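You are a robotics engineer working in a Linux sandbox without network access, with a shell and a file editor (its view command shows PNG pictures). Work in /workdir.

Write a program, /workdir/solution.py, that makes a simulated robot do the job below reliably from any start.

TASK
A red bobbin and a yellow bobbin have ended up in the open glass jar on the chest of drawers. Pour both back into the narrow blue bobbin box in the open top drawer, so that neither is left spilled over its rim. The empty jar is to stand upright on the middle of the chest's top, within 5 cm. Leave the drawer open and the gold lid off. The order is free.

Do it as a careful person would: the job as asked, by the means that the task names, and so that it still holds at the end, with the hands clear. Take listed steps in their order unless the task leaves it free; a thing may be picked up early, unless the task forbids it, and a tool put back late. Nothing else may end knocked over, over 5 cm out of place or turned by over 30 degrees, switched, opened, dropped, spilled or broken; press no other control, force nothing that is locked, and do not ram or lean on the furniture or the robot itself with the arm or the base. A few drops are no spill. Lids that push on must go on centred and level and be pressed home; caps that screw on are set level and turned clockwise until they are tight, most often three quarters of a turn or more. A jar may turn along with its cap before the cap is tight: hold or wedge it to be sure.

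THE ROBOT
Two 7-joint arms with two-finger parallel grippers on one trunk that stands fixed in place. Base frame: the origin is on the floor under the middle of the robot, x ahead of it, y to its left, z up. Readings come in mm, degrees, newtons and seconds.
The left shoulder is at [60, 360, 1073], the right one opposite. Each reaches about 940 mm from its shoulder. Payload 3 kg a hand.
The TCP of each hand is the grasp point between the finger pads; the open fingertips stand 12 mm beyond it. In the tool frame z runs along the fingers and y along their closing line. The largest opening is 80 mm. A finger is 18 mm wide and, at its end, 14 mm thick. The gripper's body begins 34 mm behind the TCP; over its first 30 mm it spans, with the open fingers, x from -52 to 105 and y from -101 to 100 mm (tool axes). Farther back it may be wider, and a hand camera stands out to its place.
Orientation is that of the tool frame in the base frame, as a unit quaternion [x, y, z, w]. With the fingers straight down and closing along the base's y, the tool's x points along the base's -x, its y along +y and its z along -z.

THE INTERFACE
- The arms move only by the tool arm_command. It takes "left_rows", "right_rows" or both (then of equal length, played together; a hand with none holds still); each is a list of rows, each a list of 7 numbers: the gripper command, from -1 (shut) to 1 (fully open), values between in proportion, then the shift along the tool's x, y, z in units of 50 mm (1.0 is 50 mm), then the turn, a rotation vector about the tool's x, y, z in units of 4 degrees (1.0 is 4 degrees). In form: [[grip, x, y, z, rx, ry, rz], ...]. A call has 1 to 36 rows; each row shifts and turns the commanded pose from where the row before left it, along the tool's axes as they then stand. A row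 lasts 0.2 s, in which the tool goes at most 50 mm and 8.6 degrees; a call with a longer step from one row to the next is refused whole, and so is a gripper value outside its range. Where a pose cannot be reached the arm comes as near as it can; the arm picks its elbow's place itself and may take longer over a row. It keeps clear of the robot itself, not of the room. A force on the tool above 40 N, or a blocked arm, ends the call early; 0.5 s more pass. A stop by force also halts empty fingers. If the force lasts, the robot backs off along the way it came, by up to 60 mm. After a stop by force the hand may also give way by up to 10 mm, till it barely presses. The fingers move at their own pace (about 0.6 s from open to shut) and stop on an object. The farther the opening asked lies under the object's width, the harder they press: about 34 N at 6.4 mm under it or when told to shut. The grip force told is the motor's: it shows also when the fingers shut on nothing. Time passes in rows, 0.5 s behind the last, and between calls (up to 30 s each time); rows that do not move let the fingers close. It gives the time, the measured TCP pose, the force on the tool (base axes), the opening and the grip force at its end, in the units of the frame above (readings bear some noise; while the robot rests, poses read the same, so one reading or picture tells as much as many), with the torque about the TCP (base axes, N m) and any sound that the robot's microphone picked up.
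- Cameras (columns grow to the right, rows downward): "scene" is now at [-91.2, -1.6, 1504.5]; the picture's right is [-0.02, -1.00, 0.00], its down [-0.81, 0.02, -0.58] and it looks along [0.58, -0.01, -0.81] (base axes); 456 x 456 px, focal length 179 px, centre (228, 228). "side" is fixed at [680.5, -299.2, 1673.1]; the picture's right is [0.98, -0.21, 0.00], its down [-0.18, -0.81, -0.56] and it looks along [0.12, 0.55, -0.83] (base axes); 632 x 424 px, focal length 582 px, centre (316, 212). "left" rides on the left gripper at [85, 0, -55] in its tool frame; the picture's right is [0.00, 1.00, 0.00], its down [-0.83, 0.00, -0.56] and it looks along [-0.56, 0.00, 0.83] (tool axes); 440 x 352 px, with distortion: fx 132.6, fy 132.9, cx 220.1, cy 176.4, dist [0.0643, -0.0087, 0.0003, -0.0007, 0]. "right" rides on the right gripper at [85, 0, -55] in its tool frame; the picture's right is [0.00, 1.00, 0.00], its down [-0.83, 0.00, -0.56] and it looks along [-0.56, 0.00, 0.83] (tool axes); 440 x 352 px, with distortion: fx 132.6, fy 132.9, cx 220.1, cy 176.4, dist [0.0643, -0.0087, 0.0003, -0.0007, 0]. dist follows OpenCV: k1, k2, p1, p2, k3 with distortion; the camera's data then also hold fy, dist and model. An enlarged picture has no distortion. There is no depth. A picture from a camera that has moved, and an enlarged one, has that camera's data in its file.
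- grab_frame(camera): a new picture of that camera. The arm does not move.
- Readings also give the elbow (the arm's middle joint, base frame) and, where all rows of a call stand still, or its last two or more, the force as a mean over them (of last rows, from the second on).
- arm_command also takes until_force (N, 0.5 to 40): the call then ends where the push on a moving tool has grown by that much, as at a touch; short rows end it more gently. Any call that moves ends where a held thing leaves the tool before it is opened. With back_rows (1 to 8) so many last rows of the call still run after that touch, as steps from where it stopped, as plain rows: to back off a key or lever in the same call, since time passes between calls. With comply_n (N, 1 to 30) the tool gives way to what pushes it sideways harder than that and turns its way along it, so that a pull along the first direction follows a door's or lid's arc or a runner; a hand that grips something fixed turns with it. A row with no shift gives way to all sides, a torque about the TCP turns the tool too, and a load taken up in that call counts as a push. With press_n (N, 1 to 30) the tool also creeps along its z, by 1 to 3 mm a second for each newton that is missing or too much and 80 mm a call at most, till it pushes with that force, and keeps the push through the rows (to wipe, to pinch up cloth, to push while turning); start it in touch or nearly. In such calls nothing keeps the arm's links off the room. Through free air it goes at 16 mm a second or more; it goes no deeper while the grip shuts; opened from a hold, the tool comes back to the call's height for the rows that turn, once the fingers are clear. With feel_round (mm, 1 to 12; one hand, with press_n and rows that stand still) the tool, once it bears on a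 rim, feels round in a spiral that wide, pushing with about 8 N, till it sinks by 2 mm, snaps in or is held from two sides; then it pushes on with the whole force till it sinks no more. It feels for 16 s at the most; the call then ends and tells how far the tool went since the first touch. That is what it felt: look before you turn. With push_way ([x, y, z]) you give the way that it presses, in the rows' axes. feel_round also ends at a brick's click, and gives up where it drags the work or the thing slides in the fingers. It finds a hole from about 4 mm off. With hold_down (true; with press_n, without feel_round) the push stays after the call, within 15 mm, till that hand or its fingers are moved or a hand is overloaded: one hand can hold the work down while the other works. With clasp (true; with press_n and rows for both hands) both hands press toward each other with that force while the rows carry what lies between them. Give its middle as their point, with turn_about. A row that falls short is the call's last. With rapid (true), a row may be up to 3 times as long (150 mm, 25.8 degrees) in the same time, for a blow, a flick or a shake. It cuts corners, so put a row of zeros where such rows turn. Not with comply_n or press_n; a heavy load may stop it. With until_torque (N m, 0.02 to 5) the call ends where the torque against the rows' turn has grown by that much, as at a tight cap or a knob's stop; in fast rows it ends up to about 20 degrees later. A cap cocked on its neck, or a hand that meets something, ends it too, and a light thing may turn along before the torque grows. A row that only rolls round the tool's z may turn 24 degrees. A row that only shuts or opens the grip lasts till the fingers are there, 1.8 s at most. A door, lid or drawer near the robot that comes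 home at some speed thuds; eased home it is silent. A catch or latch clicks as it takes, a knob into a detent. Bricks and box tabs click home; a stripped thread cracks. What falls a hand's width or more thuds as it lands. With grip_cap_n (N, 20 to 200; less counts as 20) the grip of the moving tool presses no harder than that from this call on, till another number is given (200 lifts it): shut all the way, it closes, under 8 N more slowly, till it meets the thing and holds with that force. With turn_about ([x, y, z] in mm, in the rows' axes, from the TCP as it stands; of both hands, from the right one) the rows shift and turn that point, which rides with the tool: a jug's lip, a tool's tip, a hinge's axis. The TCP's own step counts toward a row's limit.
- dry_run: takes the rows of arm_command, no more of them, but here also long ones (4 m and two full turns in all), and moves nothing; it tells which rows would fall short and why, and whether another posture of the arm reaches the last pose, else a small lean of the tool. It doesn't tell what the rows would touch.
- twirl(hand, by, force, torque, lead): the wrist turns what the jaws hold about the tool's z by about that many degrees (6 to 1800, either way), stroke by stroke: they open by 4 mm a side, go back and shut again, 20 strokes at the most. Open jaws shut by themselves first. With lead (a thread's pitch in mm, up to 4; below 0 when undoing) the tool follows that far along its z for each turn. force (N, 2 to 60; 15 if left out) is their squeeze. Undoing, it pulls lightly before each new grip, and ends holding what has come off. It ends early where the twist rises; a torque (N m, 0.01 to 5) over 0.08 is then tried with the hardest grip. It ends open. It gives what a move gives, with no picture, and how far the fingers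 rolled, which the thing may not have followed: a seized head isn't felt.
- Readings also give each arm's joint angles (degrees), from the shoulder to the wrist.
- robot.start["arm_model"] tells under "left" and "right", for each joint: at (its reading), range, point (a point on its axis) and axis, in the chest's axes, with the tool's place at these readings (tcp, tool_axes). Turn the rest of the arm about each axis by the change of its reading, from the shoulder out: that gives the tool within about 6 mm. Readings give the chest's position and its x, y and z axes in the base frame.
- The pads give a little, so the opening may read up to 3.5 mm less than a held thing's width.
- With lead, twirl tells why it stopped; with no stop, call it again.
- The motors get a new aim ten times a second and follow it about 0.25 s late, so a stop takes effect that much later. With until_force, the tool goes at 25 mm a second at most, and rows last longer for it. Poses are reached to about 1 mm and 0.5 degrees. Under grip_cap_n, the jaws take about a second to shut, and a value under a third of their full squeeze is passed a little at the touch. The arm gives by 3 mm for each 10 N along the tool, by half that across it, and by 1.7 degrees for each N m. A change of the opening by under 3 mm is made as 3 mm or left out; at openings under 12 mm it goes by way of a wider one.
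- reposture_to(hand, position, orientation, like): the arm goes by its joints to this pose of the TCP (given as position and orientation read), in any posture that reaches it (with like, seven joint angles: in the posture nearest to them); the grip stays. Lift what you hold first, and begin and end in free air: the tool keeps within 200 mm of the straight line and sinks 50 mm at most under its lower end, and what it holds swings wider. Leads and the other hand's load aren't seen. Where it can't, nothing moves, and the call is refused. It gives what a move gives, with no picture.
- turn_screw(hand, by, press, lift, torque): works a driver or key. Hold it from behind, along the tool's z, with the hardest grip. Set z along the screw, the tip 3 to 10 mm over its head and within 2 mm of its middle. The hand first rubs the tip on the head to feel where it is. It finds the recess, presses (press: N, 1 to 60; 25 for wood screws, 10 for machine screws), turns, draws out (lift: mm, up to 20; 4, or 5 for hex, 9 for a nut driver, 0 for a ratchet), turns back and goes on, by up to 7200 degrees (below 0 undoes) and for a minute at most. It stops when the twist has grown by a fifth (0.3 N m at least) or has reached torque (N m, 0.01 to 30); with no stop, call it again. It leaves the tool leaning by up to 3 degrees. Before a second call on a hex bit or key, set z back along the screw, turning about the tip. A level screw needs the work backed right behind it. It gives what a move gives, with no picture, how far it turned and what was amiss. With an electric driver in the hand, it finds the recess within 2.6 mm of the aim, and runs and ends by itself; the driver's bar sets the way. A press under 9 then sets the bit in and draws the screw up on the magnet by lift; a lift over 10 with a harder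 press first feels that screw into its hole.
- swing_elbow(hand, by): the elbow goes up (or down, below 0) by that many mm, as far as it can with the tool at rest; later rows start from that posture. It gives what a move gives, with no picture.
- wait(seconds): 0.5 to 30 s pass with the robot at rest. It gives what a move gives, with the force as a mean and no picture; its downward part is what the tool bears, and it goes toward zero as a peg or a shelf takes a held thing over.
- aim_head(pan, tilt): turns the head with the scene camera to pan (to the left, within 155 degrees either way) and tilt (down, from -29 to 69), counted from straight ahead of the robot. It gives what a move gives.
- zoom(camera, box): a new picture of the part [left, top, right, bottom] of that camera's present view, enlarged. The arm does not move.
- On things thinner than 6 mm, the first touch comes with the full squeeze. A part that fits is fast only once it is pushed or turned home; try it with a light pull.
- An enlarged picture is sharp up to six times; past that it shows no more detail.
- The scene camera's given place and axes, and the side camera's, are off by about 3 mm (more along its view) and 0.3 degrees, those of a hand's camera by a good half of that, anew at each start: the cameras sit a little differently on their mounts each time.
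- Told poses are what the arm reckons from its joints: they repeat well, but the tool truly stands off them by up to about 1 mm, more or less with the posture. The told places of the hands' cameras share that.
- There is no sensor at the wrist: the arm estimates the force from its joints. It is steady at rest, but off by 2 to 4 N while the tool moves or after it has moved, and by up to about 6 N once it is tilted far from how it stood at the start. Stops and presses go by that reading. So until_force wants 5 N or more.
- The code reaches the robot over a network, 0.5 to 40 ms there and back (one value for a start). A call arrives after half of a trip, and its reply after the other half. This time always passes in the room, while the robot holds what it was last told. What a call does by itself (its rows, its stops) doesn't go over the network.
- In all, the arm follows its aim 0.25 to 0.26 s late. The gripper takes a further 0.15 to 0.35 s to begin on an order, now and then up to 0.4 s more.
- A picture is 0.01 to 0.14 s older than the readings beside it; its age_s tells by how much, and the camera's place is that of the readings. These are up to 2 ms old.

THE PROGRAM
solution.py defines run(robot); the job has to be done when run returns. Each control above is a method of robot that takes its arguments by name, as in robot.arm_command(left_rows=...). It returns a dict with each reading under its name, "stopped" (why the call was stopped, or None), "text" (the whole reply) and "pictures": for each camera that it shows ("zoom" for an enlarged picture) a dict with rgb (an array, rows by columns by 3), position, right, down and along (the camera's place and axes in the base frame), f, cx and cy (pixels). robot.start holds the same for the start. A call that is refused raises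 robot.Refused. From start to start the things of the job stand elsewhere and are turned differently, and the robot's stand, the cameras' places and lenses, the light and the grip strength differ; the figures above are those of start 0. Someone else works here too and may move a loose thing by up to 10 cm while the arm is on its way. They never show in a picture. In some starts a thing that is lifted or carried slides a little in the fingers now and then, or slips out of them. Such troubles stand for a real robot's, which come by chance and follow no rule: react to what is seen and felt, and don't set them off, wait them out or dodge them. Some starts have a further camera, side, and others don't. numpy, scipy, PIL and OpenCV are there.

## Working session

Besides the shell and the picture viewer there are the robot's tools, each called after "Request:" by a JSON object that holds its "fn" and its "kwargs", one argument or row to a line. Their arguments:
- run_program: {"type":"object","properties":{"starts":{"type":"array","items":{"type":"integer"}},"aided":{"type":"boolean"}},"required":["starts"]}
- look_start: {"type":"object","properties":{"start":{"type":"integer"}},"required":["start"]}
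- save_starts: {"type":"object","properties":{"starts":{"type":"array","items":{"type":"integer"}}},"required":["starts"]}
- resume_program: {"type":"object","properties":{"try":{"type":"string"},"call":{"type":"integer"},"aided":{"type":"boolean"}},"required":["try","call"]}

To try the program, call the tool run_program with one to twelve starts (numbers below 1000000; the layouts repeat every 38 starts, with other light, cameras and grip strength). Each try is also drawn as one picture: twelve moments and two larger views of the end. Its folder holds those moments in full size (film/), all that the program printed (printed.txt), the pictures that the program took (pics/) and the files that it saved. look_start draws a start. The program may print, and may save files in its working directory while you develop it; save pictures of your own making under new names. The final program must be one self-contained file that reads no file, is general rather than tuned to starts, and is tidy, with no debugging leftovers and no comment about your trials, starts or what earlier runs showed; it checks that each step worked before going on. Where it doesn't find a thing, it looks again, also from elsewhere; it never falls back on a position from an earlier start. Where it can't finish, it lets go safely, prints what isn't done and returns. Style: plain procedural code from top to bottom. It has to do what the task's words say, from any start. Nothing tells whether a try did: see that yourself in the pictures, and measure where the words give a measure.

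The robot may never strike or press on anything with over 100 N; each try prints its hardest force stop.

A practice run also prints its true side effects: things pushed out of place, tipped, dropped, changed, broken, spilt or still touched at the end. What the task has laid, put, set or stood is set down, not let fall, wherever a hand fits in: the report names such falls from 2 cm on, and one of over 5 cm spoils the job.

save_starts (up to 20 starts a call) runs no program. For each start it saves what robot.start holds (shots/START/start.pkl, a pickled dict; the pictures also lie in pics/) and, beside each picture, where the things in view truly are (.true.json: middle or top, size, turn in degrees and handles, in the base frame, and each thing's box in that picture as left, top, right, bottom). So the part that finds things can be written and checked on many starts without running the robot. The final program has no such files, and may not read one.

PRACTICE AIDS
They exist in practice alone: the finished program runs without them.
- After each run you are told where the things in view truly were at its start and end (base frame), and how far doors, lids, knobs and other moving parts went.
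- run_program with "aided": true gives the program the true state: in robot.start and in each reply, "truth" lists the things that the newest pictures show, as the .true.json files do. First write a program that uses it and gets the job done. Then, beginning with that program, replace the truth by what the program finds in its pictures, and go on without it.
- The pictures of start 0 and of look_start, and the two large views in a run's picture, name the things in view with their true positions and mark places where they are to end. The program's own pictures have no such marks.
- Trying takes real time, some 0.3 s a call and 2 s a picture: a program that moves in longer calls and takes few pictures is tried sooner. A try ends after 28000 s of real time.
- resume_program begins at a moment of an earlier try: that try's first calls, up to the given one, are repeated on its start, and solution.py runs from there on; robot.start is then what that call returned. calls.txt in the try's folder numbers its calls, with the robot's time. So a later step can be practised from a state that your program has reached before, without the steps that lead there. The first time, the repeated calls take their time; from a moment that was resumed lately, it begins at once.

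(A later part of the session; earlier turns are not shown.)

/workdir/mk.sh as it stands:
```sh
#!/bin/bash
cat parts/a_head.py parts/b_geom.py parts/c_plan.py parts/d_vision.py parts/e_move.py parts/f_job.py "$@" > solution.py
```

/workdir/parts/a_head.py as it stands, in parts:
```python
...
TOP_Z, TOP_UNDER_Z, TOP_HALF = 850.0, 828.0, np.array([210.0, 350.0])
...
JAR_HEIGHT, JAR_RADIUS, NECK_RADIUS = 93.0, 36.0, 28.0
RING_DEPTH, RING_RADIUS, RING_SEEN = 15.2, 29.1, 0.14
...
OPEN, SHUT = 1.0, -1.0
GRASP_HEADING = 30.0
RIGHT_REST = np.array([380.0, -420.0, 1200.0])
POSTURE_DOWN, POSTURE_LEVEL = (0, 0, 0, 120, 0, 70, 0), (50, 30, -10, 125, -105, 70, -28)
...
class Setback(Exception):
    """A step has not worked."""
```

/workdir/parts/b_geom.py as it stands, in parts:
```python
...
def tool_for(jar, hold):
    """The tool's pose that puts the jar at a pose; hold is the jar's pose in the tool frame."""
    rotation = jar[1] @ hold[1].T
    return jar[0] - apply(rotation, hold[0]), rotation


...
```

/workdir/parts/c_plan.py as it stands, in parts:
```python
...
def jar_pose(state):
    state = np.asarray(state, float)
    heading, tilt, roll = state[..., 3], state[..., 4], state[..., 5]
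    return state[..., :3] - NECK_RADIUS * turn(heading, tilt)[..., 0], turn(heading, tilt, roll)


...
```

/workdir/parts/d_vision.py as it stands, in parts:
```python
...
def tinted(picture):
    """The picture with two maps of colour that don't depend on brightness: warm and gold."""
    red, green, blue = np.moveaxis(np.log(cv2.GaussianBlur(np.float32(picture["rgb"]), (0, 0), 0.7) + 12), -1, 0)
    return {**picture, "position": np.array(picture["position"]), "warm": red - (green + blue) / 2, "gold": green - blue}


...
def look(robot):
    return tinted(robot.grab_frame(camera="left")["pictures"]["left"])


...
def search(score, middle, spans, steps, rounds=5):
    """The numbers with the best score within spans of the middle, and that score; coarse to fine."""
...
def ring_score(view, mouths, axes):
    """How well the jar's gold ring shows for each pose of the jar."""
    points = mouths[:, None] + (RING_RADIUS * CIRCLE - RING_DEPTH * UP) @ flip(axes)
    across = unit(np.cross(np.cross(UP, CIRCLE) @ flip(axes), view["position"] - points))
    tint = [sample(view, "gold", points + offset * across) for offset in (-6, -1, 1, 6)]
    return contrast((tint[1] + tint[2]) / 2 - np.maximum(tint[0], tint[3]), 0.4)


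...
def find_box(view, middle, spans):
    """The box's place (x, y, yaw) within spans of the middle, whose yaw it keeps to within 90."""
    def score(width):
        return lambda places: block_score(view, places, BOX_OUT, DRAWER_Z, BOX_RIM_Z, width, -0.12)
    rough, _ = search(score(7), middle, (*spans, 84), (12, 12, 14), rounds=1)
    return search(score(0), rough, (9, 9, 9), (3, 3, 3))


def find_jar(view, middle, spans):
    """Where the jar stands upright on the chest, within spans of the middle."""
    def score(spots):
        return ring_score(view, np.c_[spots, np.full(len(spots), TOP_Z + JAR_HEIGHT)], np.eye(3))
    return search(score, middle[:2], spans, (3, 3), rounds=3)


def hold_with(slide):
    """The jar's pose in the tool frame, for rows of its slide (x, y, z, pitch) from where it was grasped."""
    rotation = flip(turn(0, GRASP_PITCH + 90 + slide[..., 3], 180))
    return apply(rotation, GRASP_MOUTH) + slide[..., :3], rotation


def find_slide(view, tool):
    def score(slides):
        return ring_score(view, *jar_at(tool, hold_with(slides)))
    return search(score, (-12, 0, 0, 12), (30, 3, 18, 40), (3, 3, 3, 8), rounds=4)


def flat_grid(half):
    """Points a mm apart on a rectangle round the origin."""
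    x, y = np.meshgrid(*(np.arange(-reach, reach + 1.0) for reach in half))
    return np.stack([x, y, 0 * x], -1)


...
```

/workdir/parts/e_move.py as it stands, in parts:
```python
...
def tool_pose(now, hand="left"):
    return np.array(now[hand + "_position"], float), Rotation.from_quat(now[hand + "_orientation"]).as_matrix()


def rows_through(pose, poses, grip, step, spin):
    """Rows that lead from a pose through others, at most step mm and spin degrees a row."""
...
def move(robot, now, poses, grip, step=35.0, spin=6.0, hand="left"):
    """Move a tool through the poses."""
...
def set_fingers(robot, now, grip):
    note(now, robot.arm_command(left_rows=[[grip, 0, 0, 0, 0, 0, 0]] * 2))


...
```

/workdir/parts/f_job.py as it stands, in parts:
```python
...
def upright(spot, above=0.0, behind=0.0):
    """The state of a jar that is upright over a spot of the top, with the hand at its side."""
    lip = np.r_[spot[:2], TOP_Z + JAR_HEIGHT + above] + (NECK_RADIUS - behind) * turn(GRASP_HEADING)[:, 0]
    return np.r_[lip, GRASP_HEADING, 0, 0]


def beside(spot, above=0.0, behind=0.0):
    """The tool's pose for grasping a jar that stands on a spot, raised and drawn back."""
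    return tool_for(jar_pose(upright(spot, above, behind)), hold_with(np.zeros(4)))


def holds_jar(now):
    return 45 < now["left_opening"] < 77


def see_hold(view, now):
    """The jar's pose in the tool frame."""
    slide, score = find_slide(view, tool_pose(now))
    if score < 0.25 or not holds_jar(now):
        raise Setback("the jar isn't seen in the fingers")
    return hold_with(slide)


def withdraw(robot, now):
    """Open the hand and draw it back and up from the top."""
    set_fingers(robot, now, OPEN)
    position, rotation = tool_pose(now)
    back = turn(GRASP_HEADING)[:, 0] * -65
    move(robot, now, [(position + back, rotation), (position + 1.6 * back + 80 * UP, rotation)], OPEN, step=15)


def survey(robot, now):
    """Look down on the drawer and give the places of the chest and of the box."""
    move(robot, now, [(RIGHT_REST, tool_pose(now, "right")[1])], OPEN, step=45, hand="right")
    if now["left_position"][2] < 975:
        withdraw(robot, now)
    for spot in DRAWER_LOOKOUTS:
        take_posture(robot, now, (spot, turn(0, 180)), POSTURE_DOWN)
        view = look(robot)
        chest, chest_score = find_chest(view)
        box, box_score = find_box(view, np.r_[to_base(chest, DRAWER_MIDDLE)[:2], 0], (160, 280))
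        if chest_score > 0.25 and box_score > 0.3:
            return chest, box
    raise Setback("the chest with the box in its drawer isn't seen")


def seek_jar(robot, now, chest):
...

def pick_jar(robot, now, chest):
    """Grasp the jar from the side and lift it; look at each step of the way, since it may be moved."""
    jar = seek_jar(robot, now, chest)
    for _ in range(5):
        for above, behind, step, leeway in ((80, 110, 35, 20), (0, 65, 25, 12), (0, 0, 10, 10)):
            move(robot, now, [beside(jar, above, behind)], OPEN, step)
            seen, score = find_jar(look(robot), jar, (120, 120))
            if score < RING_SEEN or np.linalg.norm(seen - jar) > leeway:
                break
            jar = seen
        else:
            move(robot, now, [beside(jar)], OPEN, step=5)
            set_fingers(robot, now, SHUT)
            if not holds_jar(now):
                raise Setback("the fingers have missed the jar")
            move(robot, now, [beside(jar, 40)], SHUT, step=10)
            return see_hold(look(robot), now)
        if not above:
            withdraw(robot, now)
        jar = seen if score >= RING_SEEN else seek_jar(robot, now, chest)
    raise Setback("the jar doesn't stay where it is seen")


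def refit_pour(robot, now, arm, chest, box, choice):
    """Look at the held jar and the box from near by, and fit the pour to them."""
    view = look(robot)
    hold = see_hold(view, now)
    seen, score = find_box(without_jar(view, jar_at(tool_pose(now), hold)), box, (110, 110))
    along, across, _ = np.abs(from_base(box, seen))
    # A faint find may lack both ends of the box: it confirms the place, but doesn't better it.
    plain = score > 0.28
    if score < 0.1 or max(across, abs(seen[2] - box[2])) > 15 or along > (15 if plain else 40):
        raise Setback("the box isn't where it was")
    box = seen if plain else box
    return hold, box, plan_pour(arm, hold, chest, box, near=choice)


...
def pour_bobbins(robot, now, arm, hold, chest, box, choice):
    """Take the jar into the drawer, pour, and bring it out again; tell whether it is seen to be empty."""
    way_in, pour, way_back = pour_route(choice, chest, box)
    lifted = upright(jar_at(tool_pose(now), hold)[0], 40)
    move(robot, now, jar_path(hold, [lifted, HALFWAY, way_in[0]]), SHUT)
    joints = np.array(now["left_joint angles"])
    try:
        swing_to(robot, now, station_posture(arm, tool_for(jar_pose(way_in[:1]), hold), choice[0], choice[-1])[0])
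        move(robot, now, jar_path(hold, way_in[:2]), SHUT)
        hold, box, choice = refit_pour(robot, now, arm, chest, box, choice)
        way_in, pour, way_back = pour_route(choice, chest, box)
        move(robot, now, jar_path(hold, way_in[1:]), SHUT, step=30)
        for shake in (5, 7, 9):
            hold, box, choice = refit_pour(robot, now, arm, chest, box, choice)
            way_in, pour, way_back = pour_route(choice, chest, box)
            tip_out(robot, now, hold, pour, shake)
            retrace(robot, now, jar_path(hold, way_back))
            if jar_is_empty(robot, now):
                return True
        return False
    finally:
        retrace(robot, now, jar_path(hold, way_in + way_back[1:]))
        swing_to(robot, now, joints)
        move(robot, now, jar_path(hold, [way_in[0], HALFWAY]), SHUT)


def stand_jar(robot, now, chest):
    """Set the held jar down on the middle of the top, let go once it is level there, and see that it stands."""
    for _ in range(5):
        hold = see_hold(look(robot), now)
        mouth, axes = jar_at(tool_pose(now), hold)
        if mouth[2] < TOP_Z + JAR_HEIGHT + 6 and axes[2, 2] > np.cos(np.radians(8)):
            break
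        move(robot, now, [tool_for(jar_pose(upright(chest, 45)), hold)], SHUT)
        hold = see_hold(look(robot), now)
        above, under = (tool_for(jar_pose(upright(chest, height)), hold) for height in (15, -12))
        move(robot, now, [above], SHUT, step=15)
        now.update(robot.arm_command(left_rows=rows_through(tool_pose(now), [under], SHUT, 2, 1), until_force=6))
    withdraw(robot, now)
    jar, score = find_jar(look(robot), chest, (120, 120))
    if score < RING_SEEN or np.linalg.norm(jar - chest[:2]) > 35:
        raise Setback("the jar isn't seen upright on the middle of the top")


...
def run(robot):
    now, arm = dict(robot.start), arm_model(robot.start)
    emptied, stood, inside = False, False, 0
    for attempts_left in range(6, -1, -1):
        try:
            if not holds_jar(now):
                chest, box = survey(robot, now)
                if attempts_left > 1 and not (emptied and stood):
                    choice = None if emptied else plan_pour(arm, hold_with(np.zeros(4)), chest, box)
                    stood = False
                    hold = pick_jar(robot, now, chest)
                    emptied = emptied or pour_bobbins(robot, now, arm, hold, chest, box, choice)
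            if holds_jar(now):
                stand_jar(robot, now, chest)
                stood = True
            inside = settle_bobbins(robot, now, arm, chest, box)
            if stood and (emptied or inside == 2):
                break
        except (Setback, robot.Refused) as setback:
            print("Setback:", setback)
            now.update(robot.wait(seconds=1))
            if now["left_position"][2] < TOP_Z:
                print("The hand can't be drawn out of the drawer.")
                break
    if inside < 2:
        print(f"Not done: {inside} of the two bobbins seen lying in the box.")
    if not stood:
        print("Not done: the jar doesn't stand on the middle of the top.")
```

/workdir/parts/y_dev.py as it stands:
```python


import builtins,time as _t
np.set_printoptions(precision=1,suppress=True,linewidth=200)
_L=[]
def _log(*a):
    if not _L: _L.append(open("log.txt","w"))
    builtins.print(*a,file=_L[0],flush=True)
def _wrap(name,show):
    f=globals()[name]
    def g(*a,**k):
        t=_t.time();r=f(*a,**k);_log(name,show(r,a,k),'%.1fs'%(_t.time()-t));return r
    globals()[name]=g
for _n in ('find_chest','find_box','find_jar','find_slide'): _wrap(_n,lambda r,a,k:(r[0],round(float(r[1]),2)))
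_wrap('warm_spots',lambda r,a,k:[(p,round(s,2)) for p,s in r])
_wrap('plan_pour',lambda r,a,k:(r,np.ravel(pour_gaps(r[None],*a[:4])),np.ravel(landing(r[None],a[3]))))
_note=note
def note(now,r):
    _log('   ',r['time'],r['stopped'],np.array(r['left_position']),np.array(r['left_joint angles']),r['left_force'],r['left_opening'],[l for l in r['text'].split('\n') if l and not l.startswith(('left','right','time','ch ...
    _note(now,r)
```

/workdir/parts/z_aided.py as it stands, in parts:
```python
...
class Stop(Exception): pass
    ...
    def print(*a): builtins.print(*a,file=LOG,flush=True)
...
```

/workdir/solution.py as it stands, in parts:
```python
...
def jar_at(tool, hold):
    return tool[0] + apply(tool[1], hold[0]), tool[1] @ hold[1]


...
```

```bash
cd /workdir; python3 - <<'E'
p='parts/d_vision.py'; s=open(p).read()
old=s[s.index('def find_slide'):s.index('def flat_grid')]
new='''def find_slide(view, tool):
    """The held jar's slide. A ring that faces the camera fits two pitches; the smaller is the likelier."""
    def score(slides):
        return ring_score(view, *jar_at(tool, hold_with(slides))) - np.abs(slides[:, 3]) / 1000
    return search(score, (-12, 0, 0, 4), (30, 3, 18, 24), (3, 3, 3, 8), rounds=4)


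'''
s=s.replace(old,new)
open(p,'w').write(s)
E
./mk.sh parts/y_dev.py; python3 - <<'E'
import json,numpy as np,glob,re
from PIL import Image
import solution as S
S._log=lambda *a:None
def load(f):
    d=json.load(open(f.replace('.png','.json')))
    d['rgb']=np.array(Image.open(f).convert('RGB')); return d
Rc=np.array([[0,1,0],[-.83,0,-.56],[-.56,0,.83]]); Rc/=np.linalg.norm(Rc,axis=1,keepdims=True)
for run in ('015_start66','015_start61','015_start65','014_start50'):
  for f in sorted(glob.glob(f'runs/{run}/pics/*_left.png'))[6:-2]:
    d=load(f); C=np.array([d['right'],d['down'],d['along']]); R=C.T@Rc
    tool=(np.array(d['position'])-R@[85,0,-55],R)
    x,s=S.find_slide(S.tinted(d),tool); print(np.round(x),round(s,2),end=' | ')
  print()
E
```

```text
[0. 0. 0. 2.] 0.69 | [-1.  0. -0.  6.] 0.74 | [-2.  0.  0.  8.] 0.74 | [-1.  0. -0. 12.] 0.75 | [-3.  0.  1. 16.] 0.74 | [-12.   0.   3.  19.] 0.73 | 
[-3.  2.  2.  0.] 0.7 | [-3.  2.  3.  4.] 0.7 | [-5.  2.  3.  8.] 0.72 | [-4.  2.  2. 12.] 0.73 | [-8.  2.  3. 18.] 0.75 | [-8.  2.  3. 16.] 0.71 | 
[-2. -0.  2.  1.] 0.67 | [-6.  0.  2.  2.] 0.62 | [-5.  0.  1.  0.] 0.62 | [-5.  0.  0. -0.] 0.64 | [-6. -0.  1.  0.] 0.67 | [-15.  -0.   2.   2.] 0.69 | 
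[-1.  0. -1.  1.] 0.7 | [-4.  0.  0.  5.] 0.69 | [-4.  0.  0.  5.] 0.68 | [ 1.  0. -1.  8.] 0.7 | [-3. -0.  0. 14.] 0.72 | [-3. -0. -0. 13.] 0.73 | 
```

Request:
{"fn": "run_program", "kwargs": {
  "starts": [66,71,72,73,74,75,76,77,78,79,80,81]
}}

```text
start 66: the program ran to its end; ended at 222 s after 113 calls; force stops 0; side effects: none; picture: runs/017_start66/film.png
truly, at the start (base frame, mm): button jar middle [640.0, 200.0, 896.0], turned -90.0 degrees; bobbin box top [443.0, 470.0, 638.0], turned 25.0 degrees; cloth chest top top [798.0, 320.0, 850.0], turned -90.0 degrees; thread bobbin middle [640.0, 213.0, 860.0], turned -90.0 degrees; bobbin box middle [443.0, 470.0, 643.0], turned 25.0 degrees; thread bobbin middle [640.0, 187.0, 860.0], turned -90.0 degrees; jar lid middle [740.0, 80.0, 857.0], turned -90.0 degrees
truly, at the end (base frame, mm): button jar middle [796.0, 319.0, 896.0], turned -86.0 degrees; bobbin box top [443.0, 470.0, 638.0], turned 25.0 degrees; cloth chest top top [798.0, 320.0, 850.0], turned -90.0 degrees; thread bobbin middle [452.0, 492.0, 650.0], turned -25.0 degrees; bobbin box middle [443.0, 470.0, 643.0], turned 25.0 degrees; thread bobbin middle [435.0, 484.0, 649.0], turned -43.0 degrees; top cloth chest drawer middle [423.0, 320.0, 684.0], slid to 310.0 (shut 0.0, open 313.0)
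truly, parts that move: top cloth chest drawer slides from 0 (shut) to 313 (open) mm: 310 at the start, 310 to 310 on the way, 310 at the end; middle cloth chest drawer slides from 0 (shut) to 313 (open) mm: 0 at the start, 0 to 0 on the way, 0 at the end
Setback: there is no room to pour
Setback: stopped in row 4 (left hand): the held thing left the tool; the commanded pose is now the measured one

start 71: the program ran to its end; ended at 100 s after 49 calls; force stops 0; side effects: none; picture: runs/017_start71/film.png
truly, at the start (base frame, mm): button jar middle [800.0, 83.0, 896.0], turned -90.0 degrees; bobbin box top [642.0, 311.0, 638.0], turned -102.0 degrees; cloth chest top top [898.0, 270.0, 850.0], turned -90.0 degrees; thread bobbin middle [800.0, 96.0, 860.0], turned -90.0 degrees; bobbin box middle [642.0, 311.0, 643.0], turned -102.0 degrees; thread bobbin middle [800.0, 70.0, 860.0], turned -90.0 degrees
truly, at the end (base frame, mm): button jar middle [900.0, 268.0, 896.0], turned -90.0 degrees; bobbin box top [642.0, 311.0, 638.0], turned -102.0 degrees; cloth chest top top [898.0, 270.0, 850.0], turned -90.0 degrees; thread bobbin middle [631.0, 321.0, 645.0], turned -31.0 degrees; bobbin box middle [642.0, 311.0, 643.0], turned -102.0 degrees; thread bobbin middle [633.0, 350.0, 645.0], turned 41.0 degrees; top cloth chest drawer middle [523.0, 270.0, 684.0], slid to 310.0 (shut 0.0, open 313.0); jar lid middle [900.0, -37.0, 857.0], turned -90.0 degrees
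truly, parts that move: top cloth chest drawer slides from 0 (shut) to 313 (open) mm: 310 at the start, 310 to 310 on the way, 310 at the end; middle cloth chest drawer slides from 0 (shut) to 313 (open) mm: 0 at the start, 0 to 0 on the way, 0 at the end

start 72: the program ran to its end; ended at 104 s after 47 calls; force stops 0; side effects: none; picture: runs/017_start72/film.png
truly, at the start (base frame, mm): button jar middle [700.0, 145.0, 896.0], turned -90.0 degrees; bobbin box top [454.0, 403.0, 638.0], turned -71.0 degrees; cloth chest top top [798.0, 320.0, 850.0], turned -90.0 degrees; thread bobbin middle [700.0, 158.0, 860.0], turned -90.0 degrees; bobbin box middle [454.0, 403.0, 643.0], turned -71.0 degrees; thread bobbin middle [700.0, 132.0, 860.0], turned -90.0 degrees; jar lid middle [800.0, 25.0, 857.0], turned -90.0 degrees
truly, at the end (base frame, mm): button jar middle [797.0, 325.0, 896.0], turned -88.0 degrees; bobbin box top [454.0, 403.0, 638.0], turned -71.0 degrees; cloth chest top top [798.0, 320.0, 850.0], turned -90.0 degrees; thread bobbin middle [456.0, 415.0, 645.0], turned 103.0 degrees; bobbin box middle [454.0, 403.0, 643.0], turned -71.0 degrees; thread bobbin middle [457.0, 394.0, 645.0], turned 80.0 degrees; top cloth chest drawer middle [423.0, 320.0, 684.0], slid to 310.0 (shut 0.0, open 313.0)
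truly, parts that move: top cloth chest drawer slides from 0 (shut) to 313 (open) mm: 310 at the start, 310 to 310 on the way, 310 at the end; middle cloth chest drawer slides from 0 (shut) to 313 (open) mm: 0 at the start, 0 to 0 on the way, 0 at the end

start 73: the program ran to its end; ended at 100 s after 49 calls; force stops 0; side effects: none; picture: runs/017_start73/film.png
truly, at the start (base frame, mm): button jar middle [691.0, 150.0, 896.0], turned -90.0 degrees; bobbin box top [574.0, 329.0, 638.0], turned -111.0 degrees; cloth chest top top [848.0, 270.0, 850.0], turned -90.0 degrees; thread bobbin middle [691.0, 163.0, 860.0], turned -90.0 degrees; bobbin box middle [574.0, 329.0, 643.0], turned -111.0 degrees; thread bobbin middle [691.0, 137.0, 860.0], turned -90.0 degrees; jar lid middle [791.0, 30.0, 857.0], turned -90.0 degrees
truly, at the end (base frame, mm): button jar middle [847.0, 264.0, 896.0], turned -90.0 degrees; bobbin box top [574.0, 329.0, 638.0], turned -111.0 degrees; cloth chest top top [848.0, 270.0, 850.0], turned -90.0 degrees; thread bobbin middle [555.0, 328.0, 645.0], turned -59.0 degrees; bobbin box middle [574.0, 329.0, 643.0], turned -111.0 degrees; thread bobbin middle [573.0, 330.0, 650.0], turned -69.0 degrees; top cloth chest drawer middle [473.0, 270.0, 684.0], slid to 310.0 (shut 0.0, open 313.0); jar lid middle [791.0, 30.0, 857.0], turned -90.0 degrees
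truly, parts that move: top cloth chest drawer slides from 0 (shut) to 313 (open) mm: 310 at the start, 310 to 310 on the way, 310 at the end; middle cloth chest drawer slides from 0 (shut) to 313 (open) mm: 0 at the start, 0 to 0 on the way, 0 at the end

start 74: the program ran to its end; ended at 99 s after 50 calls; force stops 0; side effects: none; picture: runs/017_start74/film.png
truly, at the start (base frame, mm): button jar middle [800.0, 73.0, 896.0], turned -90.0 degrees; bobbin box top [645.0, 364.0, 638.0], turned -121.0 degrees; cloth chest top top [898.0, 270.0, 850.0], turned -90.0 degrees; bobbin box middle [645.0, 364.0, 643.0], turned -121.0 degrees; thread bobbin middle [800.0, 60.0, 860.0], turned -90.0 degrees; jar lid middle [900.0, -47.0, 857.0], turned -90.0 degrees
truly, at the end (base frame, mm): button jar middle [905.0, 266.0, 896.0], turned -90.0 degrees; bobbin box top [645.0, 364.0, 638.0], turned -121.0 degrees; cloth chest top top [898.0, 270.0, 850.0], turned -90.0 degrees; thread bobbin middle [640.0, 385.0, 645.0], turned 71.0 degrees; bobbin box middle [645.0, 364.0, 643.0], turned -121.0 degrees; thread bobbin middle [663.0, 387.0, 645.0], turned 147.0 degrees; top cloth chest drawer middle [523.0, 270.0, 684.0], slid to 310.0 (shut 0.0, open 313.0)
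truly, parts that move: top cloth chest drawer slides from 0 (shut) to 313 (open) mm: 310 at the start, 310 to 310 on the way, 310 at the end; middle cloth chest drawer slides from 0 (shut) to 313 (open) mm: 0 at the start, 0 to 0 on the way, 0 at the end

start 75: the program ran to its end; ended at 102 s after 48 calls; force stops 0; side effects: none; picture: runs/017_start75/film.png
truly, at the start (base frame, mm): button jar middle [629.0, 150.0, 896.0], turned -90.0 degrees; bobbin box top [541.0, 296.0, 638.0], turned 158.0 degrees; cloth chest top top [798.0, 270.0, 850.0], turned -90.0 degrees; thread bobbin middle [629.0, 163.0, 860.0], turned -90.0 degrees; bobbin box middle [541.0, 296.0, 643.0], turned 158.0 degrees; thread bobbin middle [629.0, 137.0, 860.0], turned -90.0 degrees; jar lid middle [729.0, 30.0, 857.0], turned -90.0 degrees
truly, at the end (base frame, mm): button jar middle [798.0, 268.0, 896.0], turned -90.0 degrees; bobbin box top [541.0, 296.0, 638.0], turned 158.0 degrees; cloth chest top top [798.0, 270.0, 850.0], turned -90.0 degrees; thread bobbin middle [507.0, 325.0, 645.0], turned -48.0 degrees; bobbin box middle [541.0, 296.0, 643.0], turned 158.0 degrees; thread bobbin middle [529.0, 317.0, 645.0], turned -63.0 degrees; jar lid middle [729.0, 30.0, 857.0], turned -90.0 degrees; top cloth chest drawer middle [423.0, 270.0, 684.0], slid to 310.0 (shut 0.0, open 313.0)
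truly, parts that move: top cloth chest drawer slides from 0 (shut) to 313 (open) mm: 310 at the start, 310 to 310 on the way, 310 at the end; middle cloth chest drawer slides from 0 (shut) to 313 (open) mm: 0 at the start, 0 to 0 on the way, 0 at the end

start 76: the program ran to its end; ended at 102 s after 50 calls; force stops 0; side effects: none; picture: runs/017_start76/film.png
truly, at the start (base frame, mm): button jar middle [700.0, 108.0, 896.0], turned -90.0 degrees; bobbin box top [568.0, 292.0, 638.0], turned 93.0 degrees; cloth chest top top [798.0, 270.0, 850.0], turned -90.0 degrees; thread bobbin middle [700.0, 121.0, 860.0], turned -90.0 degrees; bobbin box middle [568.0, 292.0, 643.0], turned 93.0 degrees; thread bobbin middle [700.0, 95.0, 860.0], turned -90.0 degrees; jar lid middle [800.0, -12.0, 857.0], turned -90.0 degrees
truly, at the end (base frame, mm): button jar middle [800.0, 269.0, 896.0], turned -90.0 degrees; bobbin box top [568.0, 292.0, 638.0], turned 93.0 degrees; cloth chest top top [798.0, 270.0, 850.0], turned -90.0 degrees; thread bobbin middle [560.0, 307.0, 645.0], turned -103.0 degrees; bobbin box middle [568.0, 292.0, 643.0], turned 93.0 degrees; thread bobbin middle [582.0, 302.0, 650.0], turned -87.0 degrees; top cloth chest drawer middle [423.0, 270.0, 684.0], slid to 310.0 (shut 0.0, open 313.0); jar lid middle [800.0, -12.0, 857.0], turned -90.0 degrees
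truly, parts that move: top cloth chest drawer slides from 0 (shut) to 313 (open) mm: 310 at the start, 310 to 310 on the way, 310 at the end; middle cloth chest drawer slides from 0 (shut) to 313 (open) mm: 0 at the start, 0 to 0 on the way, 0 at the end

start 77: the program ran to its end; ended at 194 s after 87 calls; force stops 0; side effects: none; picture: runs/017_start77/film.png
truly, at the start (base frame, mm): button jar middle [750.0, 77.0, 896.0], turned -90.0 degrees; bobbin box top [552.0, 359.0, 638.0], turned -158.0 degrees; cloth chest top top [848.0, 270.0, 850.0], turned -90.0 degrees; thread bobbin middle [750.0, 90.0, 860.0], turned -90.0 degrees; bobbin box middle [552.0, 359.0, 643.0], turned -158.0 degrees; thread bobbin middle [750.0, 64.0, 860.0], turned -90.0 degrees
truly, at the end (base frame, mm): button jar middle [849.0, 266.0, 896.0], turned -75.0 degrees; bobbin box top [552.0, 359.0, 638.0], turned -158.0 degrees; cloth chest top top [848.0, 270.0, 850.0], turned -90.0 degrees; thread bobbin middle [516.0, 359.0, 645.0], turned 107.0 degrees; bobbin box middle [552.0, 359.0, 643.0], turned -158.0 degrees; thread bobbin middle [542.0, 348.0, 650.0], turned -36.0 degrees; top cloth chest drawer middle [473.0, 270.0, 684.0], slid to 310.0 (shut 0.0, open 313.0)
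truly, parts that move: top cloth chest drawer slides from 0 (shut) to 313 (open) mm: 310 at the start, 310 to 310 on the way, 310 at the end; middle cloth chest drawer slides from 0 (shut) to 313 (open) mm: 0 at the start, 0 to 0 on the way, 0 at the end
Setback: stopped in row 9 (left hand): the held thing left the tool; the commanded pose is now the measured one
Setback: stopped in row 4 (left hand): the held thing left the tool; the commanded pose is now the measured one
Setback: the jar isn't seen upright on the middle of the top

start 78: the program ran to its end; ended at 107 s after 47 calls; force stops 0; side effects: none; picture: runs/017_start78/film.png
truly, at the start (base frame, mm): button jar middle [700.0, 112.0, 896.0], turned -90.0 degrees; bobbin box top [503.0, 370.0, 638.0], turned 23.0 degrees; cloth chest top top [798.0, 270.0, 850.0], turned -90.0 degrees; thread bobbin middle [700.0, 125.0, 860.0], turned -90.0 degrees; bobbin box middle [503.0, 370.0, 643.0], turned 23.0 degrees; thread bobbin middle [700.0, 99.0, 860.0], turned -90.0 degrees; jar lid middle [800.0, -8.0, 857.0], turned -90.0 degrees
truly, at the end (base frame, mm): button jar middle [792.0, 265.0, 896.0], turned -91.0 degrees; bobbin box top [503.0, 370.0, 638.0], turned 23.0 degrees; cloth chest top top [798.0, 270.0, 850.0], turned -90.0 degrees; thread bobbin middle [473.0, 374.0, 645.0], turned 64.0 degrees; bobbin box middle [503.0, 370.0, 643.0], turned 23.0 degrees; thread bobbin middle [519.0, 373.0, 645.0], turned 89.0 degrees; top cloth chest drawer middle [422.0, 270.0, 684.0], slid to 310.0 (shut 0.0, open 313.0)
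truly, parts that move: top cloth chest drawer slides from 0 (shut) to 313 (open) mm: 310 at the start, 310 to 310 on the way, 310 at the end; middle cloth chest drawer slides from 0 (shut) to 313 (open) mm: 0 at the start, 0 to 0 on the way, 0 at the end

start 79: the program ran to its end; ended at 101 s after 49 calls; force stops 0; side effects: none; picture: runs/017_start79/film.png
truly, at the start (base frame, mm): button jar middle [700.0, 82.0, 896.0], turned -90.0 degrees; bobbin box top [500.0, 356.0, 638.0], turned 129.0 degrees; cloth chest top top [798.0, 270.0, 850.0], turned -90.0 degrees; thread bobbin middle [700.0, 95.0, 860.0], turned -90.0 degrees; bobbin box middle [500.0, 356.0, 643.0], turned 129.0 degrees; thread bobbin middle [700.0, 69.0, 860.0], turned -90.0 degrees; jar lid middle [800.0, -38.0, 857.0], turned -90.0 degrees
truly, at the end (base frame, mm): button jar middle [798.0, 269.0, 896.0], turned -90.0 degrees; bobbin box top [500.0, 356.0, 638.0], turned 129.0 degrees; cloth chest top top [798.0, 270.0, 850.0], turned -90.0 degrees; thread bobbin middle [503.0, 368.0, 650.0], turned 131.0 degrees; bobbin box middle [500.0, 356.0, 643.0], turned 129.0 degrees; thread bobbin middle [471.0, 382.0, 650.0], turned 29.0 degrees; top cloth chest drawer middle [423.0, 270.0, 684.0], slid to 310.0 (shut 0.0, open 313.0)
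truly, parts that move: top cloth chest drawer slides from 0 (shut) to 313 (open) mm: 310 at the start, 310 to 310 on the way, 310 at the end; middle cloth chest drawer slides from 0 (shut) to 313 (open) mm: 0 at the start, 0 to 0 on the way, 0 at the end

start 80: the program ran to its end; ended at 102 s after 48 calls; force stops 0; side effects: none; picture: runs/017_start80/film.png
truly, at the start (base frame, mm): button jar middle [750.0, 118.0, 896.0], turned -90.0 degrees; bobbin box top [557.0, 351.0, 638.0], turned -84.0 degrees; cloth chest top top [848.0, 270.0, 850.0], turned -90.0 degrees; thread bobbin middle [750.0, 131.0, 860.0], turned -90.0 degrees; bobbin box middle [557.0, 351.0, 643.0], turned -84.0 degrees; thread bobbin middle [750.0, 105.0, 860.0], turned -90.0 degrees
truly, at the end (base frame, mm): button jar middle [848.0, 270.0, 896.0], turned -88.0 degrees; bobbin box top [557.0, 351.0, 638.0], turned -84.0 degrees; cloth chest top top [848.0, 270.0, 850.0], turned -90.0 degrees; thread bobbin middle [557.0, 348.0, 645.0], turned -13.0 degrees; bobbin box middle [557.0, 351.0, 643.0], turned -84.0 degrees; thread bobbin middle [539.0, 377.0, 650.0], turned -152.0 degrees; top cloth chest drawer middle [472.0, 270.0, 684.0], slid to 310.0 (shut 0.0, open 313.0)
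truly, parts that move: top cloth chest drawer slides from 0 (shut) to 313 (open) mm: 310 at the start, 310 to 310 on the way, 310 at the end; middle cloth chest drawer slides from 0 (shut) to 313 (open) mm: 0 at the start, 0 to 0 on the way, 0 at the end

start 81: the program ran to its end; ended at 99 s after 48 calls; force stops 0; side effects: none; picture: runs/017_start81/film.png
truly, at the start (base frame, mm): button jar middle [767.0, 150.0, 896.0], turned -90.0 degrees; bobbin box top [545.0, 418.0, 638.0], turned -52.0 degrees; cloth chest top top [898.0, 270.0, 850.0], turned -90.0 degrees; thread bobbin middle [767.0, 163.0, 860.0], turned -90.0 degrees; bobbin box middle [545.0, 418.0, 643.0], turned -52.0 degrees; thread bobbin middle [767.0, 137.0, 860.0], turned -90.0 degrees
truly, at the end (base frame, mm): button jar middle [904.0, 273.0, 896.0], turned -89.0 degrees; bobbin box top [545.0, 418.0, 638.0], turned -52.0 degrees; cloth chest top top [898.0, 270.0, 850.0], turned -90.0 degrees; thread bobbin middle [537.0, 448.0, 645.0], turned -54.0 degrees; bobbin box middle [545.0, 418.0, 643.0], turned -52.0 degrees; thread bobbin middle [550.0, 413.0, 645.0], turned 86.0 degrees; top cloth chest drawer middle [522.0, 270.0, 684.0], slid to 310.0 (shut 0.0, open 313.0)
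truly, parts that move: top cloth chest drawer slides from 0 (shut) to 313 (open) mm: 310 at the start, 310 to 310 on the way, 310 at the end; middle cloth chest drawer slides from 0 (shut) to 313 (open) mm: 0 at the start, 0 to 0 on the way, 0 at the end
```

```bash
cd /workdir; cut -c1-175 runs/017_start66/log.txt | sed 's/array//g; s/ None//' | awk 'NR>=12 && NR<=62' | sed -E 's/\[ *[-0-9.]+( +[-0-9.]+){6} *\]//'
```

```text
    34.0 [637.7 199.6 903.5]  [-1.2, -3.0, -0.7] 80.0 []
find_jar (([641.6, 200.7]), 0.68) 0.2s
    34.8 [637.6 198.4 903.9]  [-1.5, -2.7, 0.9] 80.0 []
    36.6 [637.5 198.4 903.9]  [-1.4, -2.3, -0.2] 71.4 []
    38.9 [637.2 197.9 943. ]  [-2.0, -1.7, -3.1] 55.0 []
find_slide (([-35.2,  -0.2,   1.3,   1. ]), 0.65) 0.3s
    43.6 [683.2 289.2 969. ]  [0.2, -1.0, -3.5] 54.8 []
    44.9 [683.2 289.2 968.9]  [-0.5, -0.6, -2.2] 54.8 []
    46.3 [683.2 289.3 969.2]  [-1.1, -1.6, -2.4] 54.7 []
    47.5 [683.3 288.9 969.1]  [-0.2, -0.7, -3.4] 54.7 []
    50.0 [462.8 449.8 967.7]  [-0.6, -1.3, -1.6] 54.7 []
find_slide (([-35.4,   0.4,   6. ,  11. ]), 0.6) 0.2s
find_box (([443. , 470.9,  24.7]), 0.64) 0.3s
    56.4 [685.1 290.3 969.6]  [-0.6, 0.9, -0.9] 54.7 []
    57.7 [685.3 289.9 969.6]  [-0.9, -0.2, -3.0] 54.7 []
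    59.1 [685.  290.2 969.8]  [-1.2, -1.1, -3.8] 54.7 []
    60.4 [685.  290.8 969.1]  [0.0, -1.1, -2.0] 54.7 []
    62.7 [ 678.1  277.6 1009.8]  [-0.6, -1.1, -2.4] 54.7 []
find_slide (([-37.7,  -0.4,  15. ,  23. ]), 0.57) 0.1s
    66.3 [797.2 319.4 989.7]  [-3.2, -2.5, -3.2] 54.8 []
find_slide (([-41.6,  -0.4,  14.8,  17.5]), 0.67) 0.1s
    67.3 [794.8 318.7 961.7]  [-1.7, -2.8, -2.3] 54.6 []
find_slide (([-40.3,   0. ,  11.6,  10.5]), 0.69) 0.1s
    71.1 [795.2 319.  951.4]  [-0.9, -2.6, -0.9] 79.6 []
    73.8 [ 705.6  266.4 1031.7]  [-0.8, -1.7, -0.6] 79.6 []
find_jar (([805. , 325.2]), 0.43) 0.1s
    77.1 [ 473.4  471.3 1020.6]  [0.3, -0.2, 0.2] 79.6 []
find_box (([441.6, 470.3,  24.8]), 0.56) 0.0s
warm_spots [(([474.5, 506.4, 651. ]), 0.09), (([489.6, 471.5, 651. ]), 0.07)] 0.0s
    77.9 [ 473.7  471.2 1020.5]  [0.2, -0.3, 0.4] 79.6 []
    79.5 [ 560.2  300.  1149.9]  [-0.4, -1.4, 0.2] 79.6 []
find_chest (([798.4, 320.4,  -0.2]), 0.53) 0.1s
find_box (([443.1, 471.7,  25.3]), 0.72) 0.3s
plan_pour (([ 56.7,   9.2,  -1.7,  -7.6, -10.2, -39.2, -10. , 649.2,   8.3,  34.4, -28.2,   0.5]), ([21.5, 15.2,  5. ]), ([20.6, 71. , 71.1, 31.6])) 20.7s
    102.5 [ 589.9   70.  1040. ]  [-1.1, -2.4, -1.0] 79.6 []
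find_jar (([806.2, 332.8]), 0.02) 0.2s
find_jar (([805.6, 327.7]), 0.35) 0.2s
    104.8 [705.4 269.9 983.4]  [-2.9, -3.9, -1.1] 79.6 []
find_jar (([806.3, 325.5]), 0.33) 0.1s
    106.2 [746.4 291.4 903.4]  [-2.5, -4.1, 0.7] 79.6 []
find_jar (([806.7, 325.1]), 0.53) 0.1s
    108.3 [801.7 321.6 902.9]  [-2.4, -3.7, -1.1] 79.6 []
find_jar (([805.6, 325.1]), 0.67) 0.1s
    109.1 [801.2 322.4 903.3]  [-0.9, -3.3, -1.5] 79.6 []
    111.2 [801.4 323.  903.9]  [-1.2, -4.2, -1.1] 71.4 []
    112.7 stopped in row 4 (left hand): the held thing left the tool; the commanded pose is now the measured one [801.2 322.  943.2] [  28.9   37.8  -21.   104.4 -124.1   50.4
find_slide (([-38.8,   0.4,  -1.5,  -2.5]), 0.61) 0.1s
    115.7 [801.2 322.  943.1]  [-1.5, -3.8, -0.5] 79.8 []
    118.4 [ 711.2  269.7 1023.3]  [-2.0, -3.6, -1.2] 79.8 []
find_jar (([803.6, 320.4]), 0.35) 0.1s
    122.1 [ 473.2  471.4 1020.6]  [-0.1, -0.2, -1.0] 79.8 []
```

```bash
cd /workdir; cut -c1-260 runs/017_start77/log.txt | sed 's/array//g; s/ None//' | awk 'NR>=12' | sed -E 's/\[ *[-0-9.]+( +[-0-9.]+){6} *\]//' | head -64
```

```text
    34.7 [747.1  76.5 902.6]  [-2.8, -3.4, -2.2] 79.9 []
find_jar (([750.9,  78.6]), 0.7) 0.4s
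    35.6 [746.5  75.2 903.9]  [-1.9, -3.4, -2.0] 79.9 []
    37.4 [746.5  75.5 903.9]  [-1.7, -2.8, -1.8] 71.5 []
    38.8 [746.6  76.7 942.5]  [-2.9, -3.6, -3.9] 71.5 []
find_slide (([-0.8, -1.7,  0.9,  0. ]), 0.69) 0.6s
    41.2 stopped in row 9 (left hand): the held thing left the tool; the commanded pose is now the measured one [686.1 201.3 974.1]  [-0.9, -2.3, -0.5] 0.0 ['stopped in row 9 (left hand): the held thing left the tool;
    43.5 [686.2 200.9 973.7]  [-0.8, -2.4, -0.4] 0.0 []
    45.2 [686.2 200.9 973.8]  [-0.9, -2.5, -0.5] 79.9 []
    48.0 [ 595.7  149.2 1054. ]  [-1.0, -1.5, -0.7] 79.9 []
    50.3 [ 559.8  299.7 1150.2]  [0.3, -1.4, -0.9] 79.9 []
find_chest (([850.1, 271.4,   0.5]), 0.45) 0.2s
find_box (([553.6, 359.4,  22.2]), 0.63) 0.6s
plan_pour (([170.6,  29.3,  29.1,   7.4, -10. ,  39.2, -10.7, 649.2,   8.2,  11.7,  89.3,   0.2]), ([20.9, 36.9,  5. ]), ([20.5, 70.6, 72. , 31.8])) 28.6s
    73.3 [ 589.8   69.7 1040.4]  [-1.9, -2.3, -1.8] 79.9 []
find_jar (([700.7, 157.9]), 0.5) 0.6s
    74.4 [601.2 100.3 983.7]  [-2.2, -4.3, -1.4] 79.9 []
find_jar (([701.1, 158.3]), 0.41) 0.4s
    75.9 [639.1 123.2 902.1]  [-2.3, -2.3, -1.0] 79.9 []
find_jar (([701.8, 158.3]), 0.47) 0.3s
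    78.0 [698.1 156.4 904.4]  [-2.3, -4.1, -1.5] 79.9 []
find_jar (([701.4, 158.7]), 0.7) 0.2s
    78.9 [696.7 156.2 903.4]  [-1.6, -2.9, -1.3] 79.9 []
    80.8 [696.6 155.8 903.8]  [-1.5, -2.4, 1.4] 69.6 []
    82.0 stopped in row 4 (left hand): the held thing left the tool; the commanded pose is now the measured one [697.2 156.2 943. ]  [-3.1, -2.8, -1.3] 53.3 ['stopped in row 4 (left hand): the held thing left t
find_slide (([-40.9,  -1.5,   1.9,  -2. ]), 0.59) 0.1s
    85.0 [697.2 156.2 942.9]  [-2.5, -2.9, -2.8] 79.9 []
    87.7 [ 607.1  103.5 1022.9]  [-0.5, -2.9, -1.4] 79.9 []
find_jar (([819.4, 253. ]), 0.01) 0.1s
    90.1 [ 607.1  103.7 1023.1]  [-0.7, -3.0, -1.4] 79.9 []
    93.2 [ 560.1  299.9 1150.1]  [0.9, 0.3, -1.1] 79.9 []
find_chest (([849.6, 268.1,  -0.1]), 0.47) 0.1s
find_box (([554. , 358.9,  22.7]), 0.62) 0.3s
plan_pour (([175.2,  35.4,  35.5,   9.3,  -5.4,  39.3,  -9.5, 647.7,   8.5,  28.6,  73.5,   0.5]), ([21. , 36.3,  4.9]), ([20.8, 70.2, 79.1, 30.3])) 20.5s
    116.0 [ 590.4   69.5 1040.1]  [-2.3, -3.4, -2.2] 79.9 []
find_jar (([698.3, 159.9]), 0.51) 0.1s
    117.2 [597.8 103.1 983.5]  [-1.5, -3.7, -1.7] 79.9 []
find_jar (([698.7, 159.5]), 0.42) 0.1s
    118.6 [638.8 124.9 903.6]  [-1.7, -3.5, -1.6] 79.9 []
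find_jar (([699.1, 159.9]), 0.46) 0.1s
    120.7 [695.1 156.3 903.1]  [-2.2, -2.7, -1.3] 79.9 []
find_jar (([699.1, 159.5]), 0.7) 0.1s
    121.6 [695.3 157.3 903.3]  [-1.8, -3.2, -1.3] 79.9 []
    123.2 [694.4 157.4 903.9]  [-2.2, -3.0, -1.5] 69.7 []
    124.5 [694.6 156.7 943. ]  [-0.5, -3.4, -4.1] 69.7 []
find_slide (([-1.5, -1.7,  1.5,  1.5]), 0.68) 0.1s
    132.2 [736.5 297.8 964.3]  [1.1, -1.4, -3.2] 69.7 []
    133.6 [736.8 297.7 964.5]  [1.0, 1.2, -4.0] 69.7 []
    135.7 [736.5 298.8 963.6]  [1.0, -0.3, -3.0] 69.7 []
    137.7 [536.1 354.8 962.2]  [1.2, -2.3, -3.5] 69.3 []
find_slide (([-1.5,  0.6,  1.1,  4.5]), 0.68) 0.1s
find_box (([553.4, 359.4,  22.7]), 0.34) 0.1s
plan_pour (([168.3,  30.9,  30.5,  11.6, -10.1,  40.2, -12. , 650.6,   7.1,  34.1,  63.9,   0.5]), ([18.1, 36.1,  5.3]), ([19.4, 65.6, 69. , 28.7])) 3.5s
    144.4 [571.5 350.1 714.3]  [-1.4, -0.1, -3.2] 69.3 []
find_slide (([-1.7, -0.8,  0.8,  4.5]), 0.68) 0.1s
find_box (([552.4, 356.1,  21.7]), 0.39) 0.1s
plan_pour (([165.3,  30. ,  28.1,   2.3, -12.1,  39.9, -12.3, 649.9,   7.9,  32.7,  61.2,   0.5]), ([20. , 36.1,  5. ]), ([19.5, 66. , 66.3, 37.6])) 3.4s
    149.4 [589.4 341.6 697. ]  [-0.3, -0.4, -3.2] 69.3 []
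    155.7 [599.1 360.9 699.1]  [-0.9, -1.6, -4.2] 69.3 []
    157.8 [598.8 360.7 702. ]  [-0.6, -2.4, -4.4] 69.3 []
    160.3 [592.  364.1 732.1]  [-0.3, -1.2, -5.8] 69.3 []
    162.4 [590.5 363.3 734. ]  [-1.9, -2.8, -3.9] 69.3 []
    165.6 [563.7 339.9 712.8]  [1.9, -1.2, -3.3] 69.3 []
find_slide (([-1.7, -0.8,  0.4,  4. ]), 0.68) 0.1s
```

```bash
cd /workdir; python3 - <<'E'
p='parts/f_job.py'; s=open(p).read()
def rep(a,b):
    global s
    assert s.count(a)==1,a
    s=s.replace(a,b)
rep('''def holds_jar(now):
    return 45 < now["left_opening"] < 77
''','''def holds_jar(now, by_body=False):
    return (65 if by_body else 45) < now["left_opening"] < 77
''')
old=s[s.index('def pick_jar'):s.index('def refit_pour')]
rep(old,'''def set_down(robot, now, spot):
    """Lower the held jar onto a spot of the top until it is seen to stand level there."""
    for _ in range(5):
        hold = see_hold(look(robot), now)
        mouth, axes = jar_at(tool_pose(now), hold)
        if mouth[2] < TOP_Z + JAR_HEIGHT + 6 and axes[2, 2] > np.cos(np.radians(8)):
            return
        move(robot, now, [tool_for(jar_pose(upright(spot, LIFT)), hold)], SHUT)
        hold = see_hold(look(robot), now)
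        above, under = (tool_for(jar_pose(upright(spot, height)), hold) for height in (15, -12))
        move(robot, now, [above], SHUT, step=15)
        now.update(robot.arm_command(left_rows=rows_through(tool_pose(now), [under], SHUT, 2, 1), until_force=6))


def pick_jar(robot, now, chest):
    """Grasp the jar from the side and lift it. Look at each step of the way, since it may be moved,
    and begin again if it slides down in the fingers."""
    jar = seek_jar(robot, now, chest)
    for _ in range(6):
        for above, behind, step, leeway in ((80, 110, 35, 20), (0, 65, 25, 12), (0, 0, 10, 10)):
            move(robot, now, [beside(jar, above, behind)], OPEN, step)
            seen, score = find_jar(look(robot), jar, (120, 120))
            if score < RING_SEEN or np.linalg.norm(seen - jar) > leeway:
                break
            jar = seen
        else:
            move(robot, now, [beside(jar)], OPEN, step=5)
            set_fingers(robot, now, SHUT)
            now.update(robot.arm_command(left_rows=rows_through(tool_pose(now), [beside(jar, LIFT)], SHUT, 10, 5)))
            if holds_jar(now, by_body=True):
                return see_hold(look(robot), now)
            if holds_jar(now):
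                set_down(robot, now, jar)
        if not above:
            withdraw(robot, now)
        jar = seen if score >= RING_SEEN else seek_jar(robot, now, chest)
    raise Setback("the jar can't be taken")


''')
rep('''    view = look(robot)
    hold = see_hold(view, now)
    seen, score = find_box(''','''    if not holds_jar(now, by_body=True):
        raise Setback("the jar has slid down in the fingers")
    view = look(robot)
    hold = see_hold(view, now)
    seen, score = find_box(''')
rep("upright(jar_at(tool_pose(now), hold)[0], 40)","upright(jar_at(tool_pose(now), hold)[0], LIFT)")
old=s[s.index('def stand_jar'):s.index('    withdraw(robot, now)\n    jar, score = find_jar(look(robot), chest')]
rep(old,'''def stand_jar(robot, now, chest):
    """Set the held jar down on the middle of the top, let go, and see that it stands there."""
    set_down(robot, now, chest)
''')
rep("for attempts_left in range(6, -1, -1):","for attempts_left in range(7, -1, -1):")
open(p,'w').write(s)
p='parts/a_head.py'; s=open(p).read()
rep("GRASP_HEADING = 30.0\n","GRASP_HEADING, LIFT = 30.0, 30.0\n")
open(p,'w').write(s)
E
./mk.sh parts/y_dev.py; python3 -c "import solution"
```

```text
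(no output)
```

```bash
cd /workdir; sed -i 's/GRASP_HEADING, LIFT = 30.0, 30.0/GRASP_HEADING, LIFT = 30.0, 40.0/' parts/a_head.py; ./mk.sh parts/y_dev.py; python3 -c "import solution"
```

```text
(no output)
```

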